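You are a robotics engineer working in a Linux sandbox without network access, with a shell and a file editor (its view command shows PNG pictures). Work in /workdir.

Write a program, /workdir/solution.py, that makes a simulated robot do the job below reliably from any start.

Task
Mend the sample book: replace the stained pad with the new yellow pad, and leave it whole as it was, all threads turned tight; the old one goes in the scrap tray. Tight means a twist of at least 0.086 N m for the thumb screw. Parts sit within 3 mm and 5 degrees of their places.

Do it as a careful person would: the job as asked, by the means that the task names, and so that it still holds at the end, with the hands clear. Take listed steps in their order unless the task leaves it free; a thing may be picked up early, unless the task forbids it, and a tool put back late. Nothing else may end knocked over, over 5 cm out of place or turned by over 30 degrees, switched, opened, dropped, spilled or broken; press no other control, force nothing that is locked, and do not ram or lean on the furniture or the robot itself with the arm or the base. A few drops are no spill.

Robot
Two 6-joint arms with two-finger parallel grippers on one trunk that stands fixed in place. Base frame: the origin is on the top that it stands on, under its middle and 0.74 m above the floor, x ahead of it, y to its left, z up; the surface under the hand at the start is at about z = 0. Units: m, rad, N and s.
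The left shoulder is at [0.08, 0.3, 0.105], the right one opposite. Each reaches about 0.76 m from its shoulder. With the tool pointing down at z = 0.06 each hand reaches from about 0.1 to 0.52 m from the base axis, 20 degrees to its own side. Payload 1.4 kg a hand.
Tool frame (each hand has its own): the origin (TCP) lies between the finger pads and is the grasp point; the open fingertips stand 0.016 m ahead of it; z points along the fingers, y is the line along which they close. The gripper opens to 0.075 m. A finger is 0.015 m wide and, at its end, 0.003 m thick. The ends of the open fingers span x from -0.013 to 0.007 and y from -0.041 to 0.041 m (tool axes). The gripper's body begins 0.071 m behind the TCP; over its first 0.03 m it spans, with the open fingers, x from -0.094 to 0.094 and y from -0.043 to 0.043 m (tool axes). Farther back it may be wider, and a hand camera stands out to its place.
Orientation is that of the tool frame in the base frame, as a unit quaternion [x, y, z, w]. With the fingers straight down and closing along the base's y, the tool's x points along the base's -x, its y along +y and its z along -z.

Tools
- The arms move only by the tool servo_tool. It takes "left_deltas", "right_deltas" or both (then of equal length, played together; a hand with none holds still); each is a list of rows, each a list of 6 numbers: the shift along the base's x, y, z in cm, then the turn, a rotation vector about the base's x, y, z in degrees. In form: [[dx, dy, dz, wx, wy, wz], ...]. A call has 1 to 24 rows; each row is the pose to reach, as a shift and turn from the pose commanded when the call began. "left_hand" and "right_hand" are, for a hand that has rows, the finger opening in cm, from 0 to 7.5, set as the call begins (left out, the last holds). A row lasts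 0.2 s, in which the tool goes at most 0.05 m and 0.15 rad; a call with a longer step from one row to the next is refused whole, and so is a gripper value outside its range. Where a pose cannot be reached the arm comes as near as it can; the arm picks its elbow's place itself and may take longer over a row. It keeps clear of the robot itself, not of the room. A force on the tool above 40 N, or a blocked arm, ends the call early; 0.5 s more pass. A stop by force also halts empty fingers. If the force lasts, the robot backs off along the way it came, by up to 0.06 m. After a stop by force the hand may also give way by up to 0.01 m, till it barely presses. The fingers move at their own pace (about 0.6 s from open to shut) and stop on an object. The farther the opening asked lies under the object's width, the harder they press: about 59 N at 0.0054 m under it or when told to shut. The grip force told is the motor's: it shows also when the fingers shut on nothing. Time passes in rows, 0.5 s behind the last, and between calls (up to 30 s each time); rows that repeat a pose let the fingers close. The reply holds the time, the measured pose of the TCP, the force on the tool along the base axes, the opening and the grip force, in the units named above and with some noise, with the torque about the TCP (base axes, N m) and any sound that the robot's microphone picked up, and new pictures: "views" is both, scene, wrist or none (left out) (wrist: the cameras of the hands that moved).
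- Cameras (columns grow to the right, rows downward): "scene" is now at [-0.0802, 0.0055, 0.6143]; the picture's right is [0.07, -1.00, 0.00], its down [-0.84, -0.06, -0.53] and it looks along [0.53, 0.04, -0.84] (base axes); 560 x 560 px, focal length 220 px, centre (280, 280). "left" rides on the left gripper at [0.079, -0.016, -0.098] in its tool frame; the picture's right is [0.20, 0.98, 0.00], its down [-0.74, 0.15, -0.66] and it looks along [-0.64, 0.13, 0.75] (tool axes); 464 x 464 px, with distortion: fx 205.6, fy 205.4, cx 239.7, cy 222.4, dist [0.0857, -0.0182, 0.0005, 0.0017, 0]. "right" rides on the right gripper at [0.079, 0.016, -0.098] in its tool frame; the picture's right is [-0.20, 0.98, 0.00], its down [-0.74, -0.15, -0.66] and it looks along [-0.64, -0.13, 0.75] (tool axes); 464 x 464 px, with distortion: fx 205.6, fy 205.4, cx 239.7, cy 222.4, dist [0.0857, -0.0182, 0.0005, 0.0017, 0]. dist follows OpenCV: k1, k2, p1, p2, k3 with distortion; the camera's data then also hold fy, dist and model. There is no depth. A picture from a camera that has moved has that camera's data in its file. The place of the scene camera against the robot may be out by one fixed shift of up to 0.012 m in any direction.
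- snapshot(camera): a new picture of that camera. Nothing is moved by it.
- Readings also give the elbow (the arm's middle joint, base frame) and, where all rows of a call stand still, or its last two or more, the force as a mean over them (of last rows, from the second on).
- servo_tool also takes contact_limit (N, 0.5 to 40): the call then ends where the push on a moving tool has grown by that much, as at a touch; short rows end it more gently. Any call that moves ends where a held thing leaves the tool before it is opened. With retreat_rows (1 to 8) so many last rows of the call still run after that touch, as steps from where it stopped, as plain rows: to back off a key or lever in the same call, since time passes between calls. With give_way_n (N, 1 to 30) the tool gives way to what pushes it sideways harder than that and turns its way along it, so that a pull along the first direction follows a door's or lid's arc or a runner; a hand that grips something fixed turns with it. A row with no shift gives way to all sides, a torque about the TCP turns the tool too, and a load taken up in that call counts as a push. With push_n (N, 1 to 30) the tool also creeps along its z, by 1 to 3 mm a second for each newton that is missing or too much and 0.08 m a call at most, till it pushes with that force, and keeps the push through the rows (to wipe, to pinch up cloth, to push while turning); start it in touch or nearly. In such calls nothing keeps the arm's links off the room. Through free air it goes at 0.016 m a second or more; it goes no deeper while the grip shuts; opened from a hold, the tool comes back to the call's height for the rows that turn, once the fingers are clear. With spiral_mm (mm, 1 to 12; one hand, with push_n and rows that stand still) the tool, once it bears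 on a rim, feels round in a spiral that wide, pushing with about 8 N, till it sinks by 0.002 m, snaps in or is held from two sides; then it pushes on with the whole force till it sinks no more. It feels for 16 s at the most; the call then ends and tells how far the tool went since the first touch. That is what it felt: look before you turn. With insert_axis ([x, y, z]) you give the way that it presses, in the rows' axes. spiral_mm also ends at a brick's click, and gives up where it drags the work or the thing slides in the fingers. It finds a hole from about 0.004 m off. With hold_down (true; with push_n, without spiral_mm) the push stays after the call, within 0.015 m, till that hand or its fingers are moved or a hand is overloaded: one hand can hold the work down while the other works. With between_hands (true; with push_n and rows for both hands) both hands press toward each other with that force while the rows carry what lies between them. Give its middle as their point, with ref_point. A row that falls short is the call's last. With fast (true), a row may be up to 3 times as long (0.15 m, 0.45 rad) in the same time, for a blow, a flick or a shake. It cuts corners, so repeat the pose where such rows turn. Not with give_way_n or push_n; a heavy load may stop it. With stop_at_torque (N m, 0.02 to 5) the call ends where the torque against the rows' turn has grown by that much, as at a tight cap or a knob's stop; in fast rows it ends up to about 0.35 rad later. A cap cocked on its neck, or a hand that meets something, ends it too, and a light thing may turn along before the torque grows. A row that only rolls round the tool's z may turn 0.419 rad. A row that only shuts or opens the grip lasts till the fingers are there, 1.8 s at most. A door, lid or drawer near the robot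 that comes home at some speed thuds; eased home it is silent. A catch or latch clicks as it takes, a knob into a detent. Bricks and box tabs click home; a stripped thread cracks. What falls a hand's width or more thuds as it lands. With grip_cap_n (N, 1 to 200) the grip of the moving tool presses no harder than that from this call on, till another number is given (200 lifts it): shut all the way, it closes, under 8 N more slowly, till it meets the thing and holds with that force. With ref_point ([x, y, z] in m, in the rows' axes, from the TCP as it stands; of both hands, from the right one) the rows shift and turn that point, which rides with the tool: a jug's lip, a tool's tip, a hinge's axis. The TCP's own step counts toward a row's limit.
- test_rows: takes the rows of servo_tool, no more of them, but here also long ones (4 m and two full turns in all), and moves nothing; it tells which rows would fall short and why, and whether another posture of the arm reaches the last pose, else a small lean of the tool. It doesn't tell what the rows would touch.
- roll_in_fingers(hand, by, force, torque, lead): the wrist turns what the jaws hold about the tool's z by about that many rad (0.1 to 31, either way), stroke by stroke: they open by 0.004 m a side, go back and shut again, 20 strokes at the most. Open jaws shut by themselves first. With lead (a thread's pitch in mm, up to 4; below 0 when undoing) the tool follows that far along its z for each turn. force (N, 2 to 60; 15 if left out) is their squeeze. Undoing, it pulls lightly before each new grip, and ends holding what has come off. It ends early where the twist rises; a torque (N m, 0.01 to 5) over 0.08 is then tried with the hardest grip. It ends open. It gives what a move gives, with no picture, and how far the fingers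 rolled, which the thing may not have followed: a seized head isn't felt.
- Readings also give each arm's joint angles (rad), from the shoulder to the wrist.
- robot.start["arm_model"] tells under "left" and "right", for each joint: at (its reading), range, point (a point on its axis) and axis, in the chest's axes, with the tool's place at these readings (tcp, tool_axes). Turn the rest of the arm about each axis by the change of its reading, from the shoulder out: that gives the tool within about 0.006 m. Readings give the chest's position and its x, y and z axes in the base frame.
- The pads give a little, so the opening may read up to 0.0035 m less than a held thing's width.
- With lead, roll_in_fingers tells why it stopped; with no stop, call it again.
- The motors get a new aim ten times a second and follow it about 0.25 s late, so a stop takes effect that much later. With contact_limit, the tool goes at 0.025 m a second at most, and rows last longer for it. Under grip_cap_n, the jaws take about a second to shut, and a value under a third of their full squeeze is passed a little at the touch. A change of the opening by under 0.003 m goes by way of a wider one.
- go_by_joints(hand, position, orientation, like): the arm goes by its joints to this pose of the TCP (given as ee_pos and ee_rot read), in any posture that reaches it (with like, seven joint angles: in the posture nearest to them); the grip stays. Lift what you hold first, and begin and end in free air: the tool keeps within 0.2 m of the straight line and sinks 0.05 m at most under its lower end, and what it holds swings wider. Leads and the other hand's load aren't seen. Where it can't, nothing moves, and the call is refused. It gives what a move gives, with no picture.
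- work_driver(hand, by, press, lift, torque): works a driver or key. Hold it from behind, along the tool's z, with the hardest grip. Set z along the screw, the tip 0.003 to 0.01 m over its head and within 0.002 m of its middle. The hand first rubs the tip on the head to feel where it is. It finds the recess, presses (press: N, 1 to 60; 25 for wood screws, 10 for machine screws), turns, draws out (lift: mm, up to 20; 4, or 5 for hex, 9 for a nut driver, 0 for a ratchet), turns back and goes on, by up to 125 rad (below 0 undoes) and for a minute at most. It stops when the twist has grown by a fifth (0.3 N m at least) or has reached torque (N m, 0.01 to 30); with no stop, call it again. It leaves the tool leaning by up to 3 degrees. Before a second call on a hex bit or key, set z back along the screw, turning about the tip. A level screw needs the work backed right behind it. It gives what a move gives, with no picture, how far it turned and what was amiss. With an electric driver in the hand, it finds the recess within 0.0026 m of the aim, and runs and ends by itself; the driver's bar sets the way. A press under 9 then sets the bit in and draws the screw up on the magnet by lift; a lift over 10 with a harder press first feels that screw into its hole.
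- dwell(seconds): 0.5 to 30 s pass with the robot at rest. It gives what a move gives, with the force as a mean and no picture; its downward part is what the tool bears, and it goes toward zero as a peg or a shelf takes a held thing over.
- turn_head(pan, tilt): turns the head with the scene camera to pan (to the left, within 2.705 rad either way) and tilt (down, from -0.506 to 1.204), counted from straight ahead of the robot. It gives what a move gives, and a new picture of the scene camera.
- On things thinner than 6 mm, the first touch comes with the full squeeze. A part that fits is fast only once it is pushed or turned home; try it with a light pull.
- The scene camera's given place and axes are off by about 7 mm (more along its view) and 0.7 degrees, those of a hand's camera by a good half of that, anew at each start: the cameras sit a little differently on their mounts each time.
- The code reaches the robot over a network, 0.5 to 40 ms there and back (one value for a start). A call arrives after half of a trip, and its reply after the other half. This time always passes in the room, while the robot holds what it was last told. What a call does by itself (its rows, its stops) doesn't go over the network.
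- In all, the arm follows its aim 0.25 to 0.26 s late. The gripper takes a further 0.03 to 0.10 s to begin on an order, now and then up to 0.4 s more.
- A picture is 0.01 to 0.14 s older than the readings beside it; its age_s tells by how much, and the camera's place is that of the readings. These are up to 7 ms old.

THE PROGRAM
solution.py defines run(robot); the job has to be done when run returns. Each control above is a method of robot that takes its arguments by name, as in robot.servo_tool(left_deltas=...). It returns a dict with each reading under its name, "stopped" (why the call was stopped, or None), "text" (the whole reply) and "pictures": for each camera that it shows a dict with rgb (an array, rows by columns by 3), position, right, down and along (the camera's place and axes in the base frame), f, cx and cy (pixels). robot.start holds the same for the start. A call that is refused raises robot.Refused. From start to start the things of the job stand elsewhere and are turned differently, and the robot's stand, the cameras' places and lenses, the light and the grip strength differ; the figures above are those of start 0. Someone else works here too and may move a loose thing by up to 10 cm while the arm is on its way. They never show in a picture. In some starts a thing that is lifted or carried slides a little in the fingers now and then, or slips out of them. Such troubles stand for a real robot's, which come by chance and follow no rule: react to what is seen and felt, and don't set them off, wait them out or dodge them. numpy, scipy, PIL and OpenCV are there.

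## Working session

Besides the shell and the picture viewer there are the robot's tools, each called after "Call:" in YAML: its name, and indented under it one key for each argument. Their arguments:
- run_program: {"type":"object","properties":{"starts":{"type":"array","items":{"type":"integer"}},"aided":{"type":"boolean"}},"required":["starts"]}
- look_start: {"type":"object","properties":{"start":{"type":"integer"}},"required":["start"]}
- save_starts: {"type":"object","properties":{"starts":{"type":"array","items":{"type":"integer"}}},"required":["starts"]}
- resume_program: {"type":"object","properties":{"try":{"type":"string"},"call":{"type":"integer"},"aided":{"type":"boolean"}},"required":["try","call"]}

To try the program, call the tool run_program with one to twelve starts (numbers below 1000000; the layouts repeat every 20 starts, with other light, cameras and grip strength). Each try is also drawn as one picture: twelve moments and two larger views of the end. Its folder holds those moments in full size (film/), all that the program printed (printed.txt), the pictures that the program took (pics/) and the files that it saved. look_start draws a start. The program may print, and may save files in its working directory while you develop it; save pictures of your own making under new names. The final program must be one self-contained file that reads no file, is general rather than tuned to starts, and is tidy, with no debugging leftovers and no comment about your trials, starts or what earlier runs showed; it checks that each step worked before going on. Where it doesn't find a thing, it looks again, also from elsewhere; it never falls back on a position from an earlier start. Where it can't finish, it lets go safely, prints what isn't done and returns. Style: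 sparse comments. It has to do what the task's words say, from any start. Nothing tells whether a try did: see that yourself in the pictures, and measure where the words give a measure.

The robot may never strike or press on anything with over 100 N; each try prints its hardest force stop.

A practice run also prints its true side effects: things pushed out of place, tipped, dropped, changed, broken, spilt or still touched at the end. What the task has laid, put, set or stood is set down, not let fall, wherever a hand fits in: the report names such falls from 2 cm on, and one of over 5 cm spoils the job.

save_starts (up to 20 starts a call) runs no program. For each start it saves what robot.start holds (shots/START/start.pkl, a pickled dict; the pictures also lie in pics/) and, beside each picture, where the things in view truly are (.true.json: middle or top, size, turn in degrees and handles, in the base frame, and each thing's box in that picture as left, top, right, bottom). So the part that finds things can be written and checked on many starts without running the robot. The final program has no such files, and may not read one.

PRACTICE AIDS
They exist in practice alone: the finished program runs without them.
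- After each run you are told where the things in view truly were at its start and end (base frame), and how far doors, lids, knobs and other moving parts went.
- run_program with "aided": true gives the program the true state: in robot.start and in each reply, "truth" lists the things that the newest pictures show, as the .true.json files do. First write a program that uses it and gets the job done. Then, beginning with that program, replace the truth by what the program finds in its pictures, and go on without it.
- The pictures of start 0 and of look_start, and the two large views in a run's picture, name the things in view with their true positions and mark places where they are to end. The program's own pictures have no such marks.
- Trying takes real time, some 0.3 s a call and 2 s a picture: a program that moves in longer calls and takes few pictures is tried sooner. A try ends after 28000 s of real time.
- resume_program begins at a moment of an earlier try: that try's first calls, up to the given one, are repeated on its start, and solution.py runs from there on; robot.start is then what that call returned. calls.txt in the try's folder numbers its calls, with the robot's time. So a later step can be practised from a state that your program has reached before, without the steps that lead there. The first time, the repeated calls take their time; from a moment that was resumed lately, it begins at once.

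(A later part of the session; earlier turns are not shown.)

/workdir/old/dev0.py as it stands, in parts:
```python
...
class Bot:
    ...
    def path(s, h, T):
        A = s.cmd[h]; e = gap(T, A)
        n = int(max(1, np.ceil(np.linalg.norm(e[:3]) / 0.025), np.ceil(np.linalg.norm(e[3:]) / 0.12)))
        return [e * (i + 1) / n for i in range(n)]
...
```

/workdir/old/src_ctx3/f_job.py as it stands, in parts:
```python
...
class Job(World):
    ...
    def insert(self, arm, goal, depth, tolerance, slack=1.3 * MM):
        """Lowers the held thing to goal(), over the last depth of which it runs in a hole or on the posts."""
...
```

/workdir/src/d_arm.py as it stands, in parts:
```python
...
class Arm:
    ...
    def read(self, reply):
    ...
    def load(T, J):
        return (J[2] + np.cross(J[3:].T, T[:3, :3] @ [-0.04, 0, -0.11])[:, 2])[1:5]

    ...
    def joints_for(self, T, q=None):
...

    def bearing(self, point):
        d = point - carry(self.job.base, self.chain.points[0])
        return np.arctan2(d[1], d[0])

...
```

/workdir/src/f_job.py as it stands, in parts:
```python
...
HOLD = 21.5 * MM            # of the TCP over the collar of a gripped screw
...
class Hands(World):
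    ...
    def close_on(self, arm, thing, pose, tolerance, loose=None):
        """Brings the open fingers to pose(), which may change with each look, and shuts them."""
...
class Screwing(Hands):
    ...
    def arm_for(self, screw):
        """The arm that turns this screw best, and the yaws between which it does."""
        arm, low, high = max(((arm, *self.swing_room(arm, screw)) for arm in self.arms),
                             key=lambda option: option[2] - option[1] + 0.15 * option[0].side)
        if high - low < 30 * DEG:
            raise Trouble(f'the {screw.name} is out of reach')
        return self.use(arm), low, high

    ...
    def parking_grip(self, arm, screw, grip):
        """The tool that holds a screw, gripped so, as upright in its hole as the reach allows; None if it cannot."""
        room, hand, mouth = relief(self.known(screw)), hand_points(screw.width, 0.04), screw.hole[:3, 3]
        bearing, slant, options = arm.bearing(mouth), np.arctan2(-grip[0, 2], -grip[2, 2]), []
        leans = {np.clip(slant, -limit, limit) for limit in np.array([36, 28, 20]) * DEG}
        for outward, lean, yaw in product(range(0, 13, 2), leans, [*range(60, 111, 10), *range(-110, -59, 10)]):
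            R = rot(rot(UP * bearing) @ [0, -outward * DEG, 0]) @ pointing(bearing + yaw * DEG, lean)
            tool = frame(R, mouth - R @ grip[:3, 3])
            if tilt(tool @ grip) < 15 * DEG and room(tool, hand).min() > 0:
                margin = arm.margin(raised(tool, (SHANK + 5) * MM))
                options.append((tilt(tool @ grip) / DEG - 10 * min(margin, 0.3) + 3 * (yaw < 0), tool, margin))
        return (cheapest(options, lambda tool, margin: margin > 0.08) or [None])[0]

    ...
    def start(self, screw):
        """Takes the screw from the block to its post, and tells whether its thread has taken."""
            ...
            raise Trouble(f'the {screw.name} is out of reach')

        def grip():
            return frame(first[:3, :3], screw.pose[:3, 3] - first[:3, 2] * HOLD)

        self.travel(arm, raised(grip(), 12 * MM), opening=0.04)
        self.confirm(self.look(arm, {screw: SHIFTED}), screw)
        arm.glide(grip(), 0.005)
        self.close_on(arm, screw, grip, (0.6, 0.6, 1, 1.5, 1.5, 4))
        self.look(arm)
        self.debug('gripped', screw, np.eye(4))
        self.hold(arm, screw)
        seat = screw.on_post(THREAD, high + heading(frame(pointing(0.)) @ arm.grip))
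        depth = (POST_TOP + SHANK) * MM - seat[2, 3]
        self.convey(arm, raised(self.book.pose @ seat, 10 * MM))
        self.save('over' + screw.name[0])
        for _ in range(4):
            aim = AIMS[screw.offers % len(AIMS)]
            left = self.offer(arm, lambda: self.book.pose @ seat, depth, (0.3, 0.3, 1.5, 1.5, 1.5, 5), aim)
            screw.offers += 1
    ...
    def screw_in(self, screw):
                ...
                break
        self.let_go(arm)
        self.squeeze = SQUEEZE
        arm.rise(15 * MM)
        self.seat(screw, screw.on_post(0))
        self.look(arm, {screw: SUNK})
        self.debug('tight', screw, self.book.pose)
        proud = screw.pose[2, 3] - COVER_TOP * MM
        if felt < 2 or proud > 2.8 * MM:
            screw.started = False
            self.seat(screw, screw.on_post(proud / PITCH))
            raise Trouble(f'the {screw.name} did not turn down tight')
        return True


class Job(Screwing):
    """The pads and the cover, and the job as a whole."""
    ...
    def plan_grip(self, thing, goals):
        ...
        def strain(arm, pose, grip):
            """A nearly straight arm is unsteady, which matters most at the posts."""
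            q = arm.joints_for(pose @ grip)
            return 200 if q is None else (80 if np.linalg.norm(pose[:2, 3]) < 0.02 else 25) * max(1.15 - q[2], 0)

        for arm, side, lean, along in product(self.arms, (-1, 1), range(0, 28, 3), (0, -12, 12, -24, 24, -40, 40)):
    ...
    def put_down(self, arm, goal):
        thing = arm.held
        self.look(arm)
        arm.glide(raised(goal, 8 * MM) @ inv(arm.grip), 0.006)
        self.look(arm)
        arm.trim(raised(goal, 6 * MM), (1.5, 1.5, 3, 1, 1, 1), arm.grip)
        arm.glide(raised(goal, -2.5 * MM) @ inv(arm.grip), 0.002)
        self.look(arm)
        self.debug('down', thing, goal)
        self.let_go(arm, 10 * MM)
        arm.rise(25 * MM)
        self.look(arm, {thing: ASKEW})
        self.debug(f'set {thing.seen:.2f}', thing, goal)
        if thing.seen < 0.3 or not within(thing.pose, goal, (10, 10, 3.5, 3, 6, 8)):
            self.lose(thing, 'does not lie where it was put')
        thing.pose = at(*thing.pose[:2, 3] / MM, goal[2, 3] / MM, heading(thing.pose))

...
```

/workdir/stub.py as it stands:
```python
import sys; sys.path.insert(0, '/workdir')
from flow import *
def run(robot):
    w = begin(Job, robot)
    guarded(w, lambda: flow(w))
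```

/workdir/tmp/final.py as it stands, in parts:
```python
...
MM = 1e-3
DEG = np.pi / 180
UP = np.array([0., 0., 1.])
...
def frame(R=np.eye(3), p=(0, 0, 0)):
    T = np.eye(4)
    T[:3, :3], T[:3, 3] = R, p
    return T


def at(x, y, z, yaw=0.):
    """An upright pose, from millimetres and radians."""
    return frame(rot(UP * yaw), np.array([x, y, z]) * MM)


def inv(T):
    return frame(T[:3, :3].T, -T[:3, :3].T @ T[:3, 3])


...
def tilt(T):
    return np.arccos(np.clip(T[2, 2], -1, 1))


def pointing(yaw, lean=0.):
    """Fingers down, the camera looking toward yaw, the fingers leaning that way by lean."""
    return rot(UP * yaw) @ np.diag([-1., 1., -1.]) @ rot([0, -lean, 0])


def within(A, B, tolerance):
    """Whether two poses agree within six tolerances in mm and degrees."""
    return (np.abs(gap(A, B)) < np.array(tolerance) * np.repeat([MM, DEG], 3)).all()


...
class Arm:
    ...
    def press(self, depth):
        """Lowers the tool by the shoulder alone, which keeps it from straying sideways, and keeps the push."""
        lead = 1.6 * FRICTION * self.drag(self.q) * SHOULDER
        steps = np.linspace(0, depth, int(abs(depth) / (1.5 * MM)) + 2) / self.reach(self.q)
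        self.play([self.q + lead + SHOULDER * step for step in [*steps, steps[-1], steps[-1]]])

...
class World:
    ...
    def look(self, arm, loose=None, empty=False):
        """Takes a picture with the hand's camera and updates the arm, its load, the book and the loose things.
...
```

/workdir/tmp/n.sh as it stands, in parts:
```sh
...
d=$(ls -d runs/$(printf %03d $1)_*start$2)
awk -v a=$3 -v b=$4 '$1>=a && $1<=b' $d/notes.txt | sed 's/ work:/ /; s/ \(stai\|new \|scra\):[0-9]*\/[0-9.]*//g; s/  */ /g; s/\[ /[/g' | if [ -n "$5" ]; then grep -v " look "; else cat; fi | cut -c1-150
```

```bash
cd /workdir && python - <<'EOF'
p='src/d_arm.py'; s=open(p).read()
s=s.replace('''    def bearing(self, point):
''','''    def stretch(self, T):
        """By how much (rad) the elbow is too straight at T for steady work."""
        q = self.joints_for(T)
        return 10. if q is None else max(1.15 - q[2], 0)

    def bearing(self, point):
''')
open(p,'w').write(s)
p='src/f_job.py'; s=open(p).read()
old="""                options.append((tilt(tool @ grip) / DEG - 10 * min(margin, 0.3) + 3 * (yaw < 0), tool, margin))
"""
new="""                cost = tilt(tool @ grip) / DEG - 10 * min(margin, 0.3) + 3 * (yaw < 0) + 25 * arm.stretch(tool)
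                options.append((cost, tool, margin))
"""
assert old in s; s=s.replace(old,new)
old='''            """A nearly straight arm is unsteady, which matters most at the posts."""
            q = arm.joints_for(pose @ grip)
            return 200 if q is None else (80 if np.linalg.norm(pose[:2, 3]) < 0.02 else 25) * max(1.15 - q[2], 0)
'''
new='''            """An unsteady arm matters most at the posts."""
            return (80 if np.linalg.norm(pose[:2, 3]) < 0.02 else 25) * arm.stretch(pose @ grip)
'''
assert old in s; s=s.replace(old,new)
open(p,'w').write(s)
EOF
cat > tmp/pk.py <<'EOF'
import sys; sys.path.insert(0,'/workdir')
from off import *
import json
seen={}
for d in sorted(glob.glob('/workdir/runs/*_start*')):
    n=int(d.split('start')[-1])
    if n%20 in seen or not glob.glob(d+'/start.pkl'): continue
    st=pickle.load(open(d+'/start.pkl','rb'))
    if not st.get('truth'): continue
    t=[t for t in st['truth'] if t['name']=='back cover']
    if t: seen[n%20]=(st,t[0])
for k in sorted(seen):
    st,t=seen[k]
    class R: start=st; Refused=Exception
    J=Job(R()); J.use=lambda arm: arm
    x,y,_=np.array(t['centre'])*1000; yaw=t['yaw']+90; yaw=(yaw+90)%180-90
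    J.base=inv(at(x,y,0,yaw*DEG)); row=[]
    for s in J.screws:
        arm,lo,hi=J.arm_for(s); g=inv(frame(pointing(0.),UP*HOLD))
        T=J.parking_grip(arm,s,g); q=arm.joints_for(T)
        keep=arm.stretch; arm.stretch=lambda T:0.; T0=J.parking_grip(arm,s,g); q0=arm.joints_for(T0); arm.stretch=keep
        row.append(f'{arm.name[0]} tilt {tilt(T0@g)/DEG:.0f}->{tilt(T@g)/DEG:.0f} elbow {q0[2]:.2f}->{q[2]:.2f}')
    print(k,round(x),round(y),round(yaw),' | '.join(row))
EOF
python tmp/pk.py
```

```text
0 332 23 0 l tilt 0->0 elbow 1.17->1.17 | r tilt 0->4 elbow 0.92->1.10
1 332 23 0 l tilt 0->0 elbow 1.17->1.17 | r tilt 0->4 elbow 0.92->1.10
2 332 23 0 l tilt 0->0 elbow 1.17->1.17 | r tilt 0->4 elbow 0.92->1.10
3 332 -27 0 l tilt 0->4 elbow 0.89->1.08 | r tilt 0->0 elbow 1.18->1.18
4 332 73 0 l tilt 0->0 elbow 1.30->1.30 | l tilt 0->0 elbow 1.18->1.18
5 282 123 0 l tilt 0->0 elbow 1.54->1.54 | l tilt 0->0 elbow 1.40->1.40
6 332 73 0 l tilt 0->0 elbow 1.30->1.30 | l tilt 0->0 elbow 1.18->1.18
7 332 123 0 l tilt 0->0 elbow 1.39->1.39 | l tilt 0->0 elbow 1.31->1.31
8 332 23 0 l tilt 0->0 elbow 1.17->1.17 | r tilt 0->4 elbow 0.92->1.10
9 332 73 0 l tilt 0->0 elbow 1.30->1.30 | l tilt 0->0 elbow 1.17->1.17
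10 332 -27 0 l tilt 0->4 elbow 0.89->1.08 | r tilt 0->0 elbow 1.18->1.18
11 282 123 0 l tilt 0->0 elbow 1.54->1.54 | l tilt 0->0 elbow 1.40->1.40
12 332 23 0 l tilt 0->0 elbow 1.16->1.16 | r tilt 0->4 elbow 0.92->1.10
13 332 -27 0 l tilt 0->4 elbow 0.89->1.08 | r tilt 0->0 elbow 1.18->1.18
14 332 23 0 l tilt 0->0 elbow 1.17->1.17 | r tilt 0->4 elbow 0.92->1.10
15 282 23 0 l tilt 0->0 elbow 1.35->1.35 | l tilt 0->0 elbow 1.18->1.18
16 332 -27 0 l tilt 0->4 elbow 0.89->1.08 | r tilt 0->0 elbow 1.18->1.18
17 332 23 0 l tilt 0->0 elbow 1.17->1.17 | r tilt 0->4 elbow 0.92->1.10
18 282 123 0 l tilt 0->0 elbow 1.54->1.54 | l tilt 0->0 elbow 1.40->1.40
19 332 73 0 l tilt 0->0 elbow 1.30->1.30 | l tilt 0->0 elbow 1.18->1.18
```

```bash
cd /workdir && for s in 101 202; do echo == $s; grep -n -E "gripped|above|pressed|down|turned|lifted|TROUBLE|parked|CHECK" runs/030_start$s/notes.txt | sed 's/  */ /g; s/\[ /[/g' | awk '/covered/{f=1} f' | cut -c1-140 | head -50; done
```

```text
== 101
164:433 CHECKPOINT covered t=689
176:455 gripped [108.94 25.26 24. -0. 0. -0.1 ] true ([110, 24, 27], 152.0, 0)
177:458 CHECKPOINT overl t=724
181:466 above [0.61 -0.63 8.16 0.16 0.26 -0.32] true ([16, 54, 62], 148.0, 0)
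182:467 pressed [-0.17 -0.23 -0.34 0.92 1.53 -0.33] true ([16, 54, 54], 148.0, 1)
184:468 down [0.19 -0.37 0.03 0.99 1.47 -0.53] true ([16, 54, 54], 148.0, 1)
186:470 turned [0.84 -0.33 -0.63 1.91 -0.63 -99.27] true ([16, 54, 53], 49.0, 0)
189:479 lifted 3.7 0.8 follows 2.6 [15.56 54.98 53.96 2.19 -1.05 -103.18] true ([16, 55, 57], 49.0, 1)
190:482 CHECKPOINT inl t=746
221:563 CHECKPOINT tightl t=887
234:620 gripped [109.64 -22.25 24. -0. 0. 0.02] true ([110, -23, 29], 155.0, 2)
235:624 CHECKPOINT overr t=964
240:642 above [0.69 0.74 7.47 0.05 0.35 -0.11] true ([17, -55, 63], 153.0, 0)
241:643 pressed [0.39 -0.14 -0.2 -1.18 1.3 -0.12] true ([17, -55, 56], 153.0, 2)
243:644 down [0.17 0.11 0.46 -1.05 1.27 -0.08] true ([17, -55, 56], 153.0, 2)
245:646 turned [2.42 -0.8 0.46 1.28 1.62 -99.22] true ([16, -57, 56], 53.0, 2)
248:653 lifted 5.9 0.6 follows -0.1 [19.1 -53.86 57.41 2.78 1.66 -101.38] true ([18, -55, 62], 53.0, 3)
253:687 above [0.73 0.47 8.17 -0.12 0.74 -0.71] true ([17, -55, 64], 152.0, 1)
254:688 pressed [-0.13 -0.45 -0.09 -1.12 1.6 -0.69] true ([17, -56, 56], 152.0, 2)
256:689 down [0.37 -0.42 0.42 -1.02 1.51 -0.7 ] true ([17, -56, 56], 152.0, 2)
258:691 turned [3.38 -1.07 0.39 1.58 1.25 -99.69] true ([17, -57, 56], 53.0, 2)
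261:695 lifted 3.5 0.5 follows 0.0 [19.67 -54.54 54.68 2.28 1.23 -101.66] true ([18, -55, 59], 53.0, 2)
264:709 above [-0.05 1.3 7.08 -0.25 0.33 -0.12] true ([17, -54, 63], 153.0, 0)
265:710 pressed [-0.3 0.72 -0.28 -1.37 1.24 -0.13] true ([16, -55, 56], 153.0, 2)
267:711 down [-0.1 0.77 0.46 -1.3 1.2 -0.06] true ([16, -55, 56], 153.0, 2)
269:713 turned [3.41 -0.26 0.39 1.01 1.52 -99.22] true ([17, -56, 56], 54.0, 2)
272:716 lifted 4.4 0.5 follows -0.1 [18.65 -54.81 55.63 1.66 1.54 -101.32] true ([17, -56, 60], 53.0, 2)
276:748 above [0.52 1.01 8.14 -0.16 0.09 0.14] true ([17, -54, 64], 153.0, 0)
277:749 pressed [-0.07 -0.15 -0.2 -1.12 0.95 0.07] true ([17, -55, 56], 153.0, 1)
279:750 down [0.36 -0.01 0.56 -1.03 0.86 0.17] true ([17, -55, 56], 153.0, 1)
281:752 turned [3.32 -0.76 0.4 1.09 1.13 -99.02] true ([17, -57, 56], 54.0, 1)
284:757 lifted 4.3 0.5 follows 0.2 [20.09 -54.05 55.63 1.97 1.13 -101.19] true ([19, -55, 60], 54.0, 2)
288:769 above [0.86 0.56 12.69 -0.01 0.46 -0.02] true ([112, -24, 41], 158.0, 0)
289:770 pressed [-0.84 -0.59 -2.34 -1.12 1.87 -0.01] true ([111, -25, 27], 158.0, 2)
291:771 down [-0.68 -0.41 -1.67 -1.05 1.81 -0.01] true ([111, -25, 27], 158.0, 2)
294:776 parked [0.16 -0.09 -1.7 -0.41 0.35 0.08] true ([111, -25, 27], 158.0, 0)
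306:808 gripped [110.97 -24.5 24. -0. -0. -0.05] true ([111, -25, 27], 158.0, 0)
307:811 CHECKPOINT overr t=1243
313:833 above [-0.4 0.24 7.97 0.14 0.09 0.27] true ([15, -54, 62], 153.0, 0)
314:834 pressed [-0.43 -0.38 -0.78 -1.07 1. 0.26] true ([15, -55, 54], 153.0, 0)
316:835 down [-0.62 -0.49 -0.29 -1.08 0.98 0.38] true ([15, -55, 54], 153.0, 0)
318:837 turned [-0.67 -0.53 -0.55 1.02 1.78 -98.5 ] true ([15, -55, 53], 55.0, 0)
321:849 lifted 2.8 0.5 follows 2.1 [15.51 -55.91 52.92 1.67 1.65 -104.05] true ([16, -55, 56], 55.0, 1)
322:852 CHECKPOINT inr t=1281
353:938 CHECKPOINT tightr t=1427
== 202
235:613 CHECKPOINT covered t=994
246:635 gripped [109.66 22.26 24. -0. 0. -0.03] true ([110, 24, 27], -33.0, 0)
247:639 CHECKPOINT overl t=1031
252:651 above [0.56 -0.7 8.06 0.11 -0.05 -0.23] true ([16, 53, 62], -37.0, 0)
253:652 pressed [-0.5 0.12 -0.92 0.96 1.12 -0.26] true ([16, 54, 53], -37.0, 0)
255:653 down [-0.09 0.07 -0.29 0.93 1.01 -0.33] true ([16, 54, 53], -37.0, 0)
257:655 turned [1.13 -0.28 -0.99 1.64 -1.17 -99.22] true ([15, 54, 53], 224.0, 0)
260:667 lifted 3.4 -0.2 follows 3.0 [16.41 55.04 53.26 1.9 -1.65 -103.26] true ([16, 55, 56], 224.0, 1)
261:670 CHECKPOINT inl t=1061
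292:747 CHECKPOINT tightl t=1202
305:776 gripped [110.25 -24.85 24. -0. -0. -0.05] true ([111, -24, 28], 152.0, 2)
306:779 CHECKPOINT overr t=1250
311:792 above [0.43 0.76 7.57 -0.07 -0.12 0.12] true ([17, -55, 63], 147.0, 0)
312:793 pressed [0.05 -0.06 0.09 -1.01 0.64 0.13] true ([16, -56, 56], 147.0, 1)
314:794 down [0.26 0.02 0.8 -0.92 0.5 0.27] true ([16, -56, 56], 147.0, 1)
316:796 turned [1. 1.19 0.93 1.26 1.26 -98.93] true ([15, -54, 56], 48.0, 2)
319:803 lifted 4.0 0.4 follows 0.3 [16.19 -53.55 55.48 2.1 1.39 -103.96] true ([16, -54, 60], 48.0, 3)
324:826 above [1.13 0.35 7.54 -0.4 0.52 -0.47] true ([17, -55, 63], 147.0, 1)
325:827 pressed [0.77 -0.3 0.16 -1.31 1.18 -0.43] true ([17, -56, 56], 147.0, 2)
327:828 down [0.56 -0.34 0.71 -1.24 1.16 -0.49] true ([17, -56, 56], 147.0, 2)
329:830 turned [1.64 0.04 0.86 1.34 1.72 -99.32] true ([16, -55, 56], 48.0, 2)
332:834 lifted 4.8 0.4 follows -0.1 [17.15 -54.31 56.53 2.11 1.86 -104.4 ] true ([16, -55, 61], 48.0, 3)
337:862 above [-0.52 1.32 8.04 0.09 0.6 -0.46] true ([16, -55, 63], 147.0, 1)
338:863 pressed [-1.31 0.23 -0.55 -0.99 1.53 -0.44] true ([16, -55, 56], 147.0, 2)
340:864 down [-0.73 0.56 0.29 -0.87 1.39 -0.4 ] true ([16, -55, 56], 147.0, 2)
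342:866 turned [0.76 1. -2.26 1.83 1.35 -99.22] true ([16, -55, 53], 49.0, 0)
345:878 lifted 1.1 0.4 follows 0.9 [16.32 -54.3 49.77 2.45 1.35 -104.21] true ([16, -55, 54], 50.0, 1)
347:885 lifted 2.5 0.4 follows 2.0 [16.94 -53.72 51.44 3.67 1.54 -104.02] true ([16, -55, 56], 51.0, 1)
348:888 CHECKPOINT inr t=1396
382:978 CHECKPOINT tightr t=1552
```

```bash
cd /workdir && python - <<'EOF'
p='src/f_job.py'; s=open(p).read()
old="""        self.close_on(arm, screw, grip, (0.6, 0.6, 1, 1.5, 1.5, 4))
        self.look(arm)
"""
new="""        self.close_on(arm, screw, grip, (0.6, 0.6, 1, 1.5, 1.5, 4))
        arm.press(1.5 * MM)
        self.look(arm)
"""
assert s.count(old)==1; s=s.replace(old,new)
old="        if felt < 2 or proud > 2.8 * MM:\n"
new="        if felt < 2 or proud > (2.8 if stroke < 3 else 4.2) * MM:\n"
assert s.count(old)==1; s=s.replace(old,new)
old="        if thing.seen < 0.3 or not within(thing.pose, goal, (10, 10, 3.5, 3, 6, 8)):\n"
new="        if thing.seen < 0.2 or not within(thing.pose, goal, (10, 10, 3.5, 3, 6, 8)):\n"
assert s.count(old)==1; s=s.replace(old,new)
open(p,'w').write(s)
EOF
diff -r old/src_028 src -x __pycache__; python build.py tmp/final.py; cp stub.py solution.py
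```

```text
diff -r -x __pycache__ old/src_028/d_arm.py src/d_arm.py
131a132,136
>     def stretch(self, T):
>         """By how much (rad) the elbow is too straight at T for steady work."""
>         q = self.joints_for(T)
>         return 10. if q is None else max(1.15 - q[2], 0)
> 
diff -r -x __pycache__ old/src_028/e_world.py src/e_world.py
54c54
<                 if self.board.seen > 0.45:
---
>                 if view.seen > TRUSTED:
diff -r -x __pycache__ old/src_028/f_job.py src/f_job.py
337c337,338
<                 options.append((tilt(tool @ grip) / DEG - 10 * min(margin, 0.3) + 3 * (yaw < 0), tool, margin))
---
>                 cost = tilt(tool @ grip) / DEG - 10 * min(margin, 0.3) + 3 * (yaw < 0) + 25 * arm.stretch(tool)
>                 options.append((cost, tool, margin))
464a466
>         arm.press(1.5 * MM)
518c520
<         if felt < 2 or proud > 2.8 * MM:
---
>         if felt < 2 or proud > (2.8 if stroke < 3 else 4.2) * MM:
547,549c549,550
<             """A nearly straight arm is unsteady, which matters most at the posts."""
<             q = arm.joints_for(pose @ grip)
<             return 200 if q is None else (80 if np.linalg.norm(pose[:2, 3]) < 0.02 else 25) * max(1.15 - q[2], 0)
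---
>             """An unsteady arm matters most at the posts."""
>             return (80 if np.linalg.norm(pose[:2, 3]) < 0.02 else 25) * arm.stretch(pose @ grip)
602c603
<         if thing.seen < 0.3 or not within(thing.pose, goal, (10, 10, 3.5, 3, 6, 8)):
---
>         if thing.seen < 0.2 or not within(thing.pose, goal, (10, 10, 3.5, 3, 6, 8)):
1807 lines []
```

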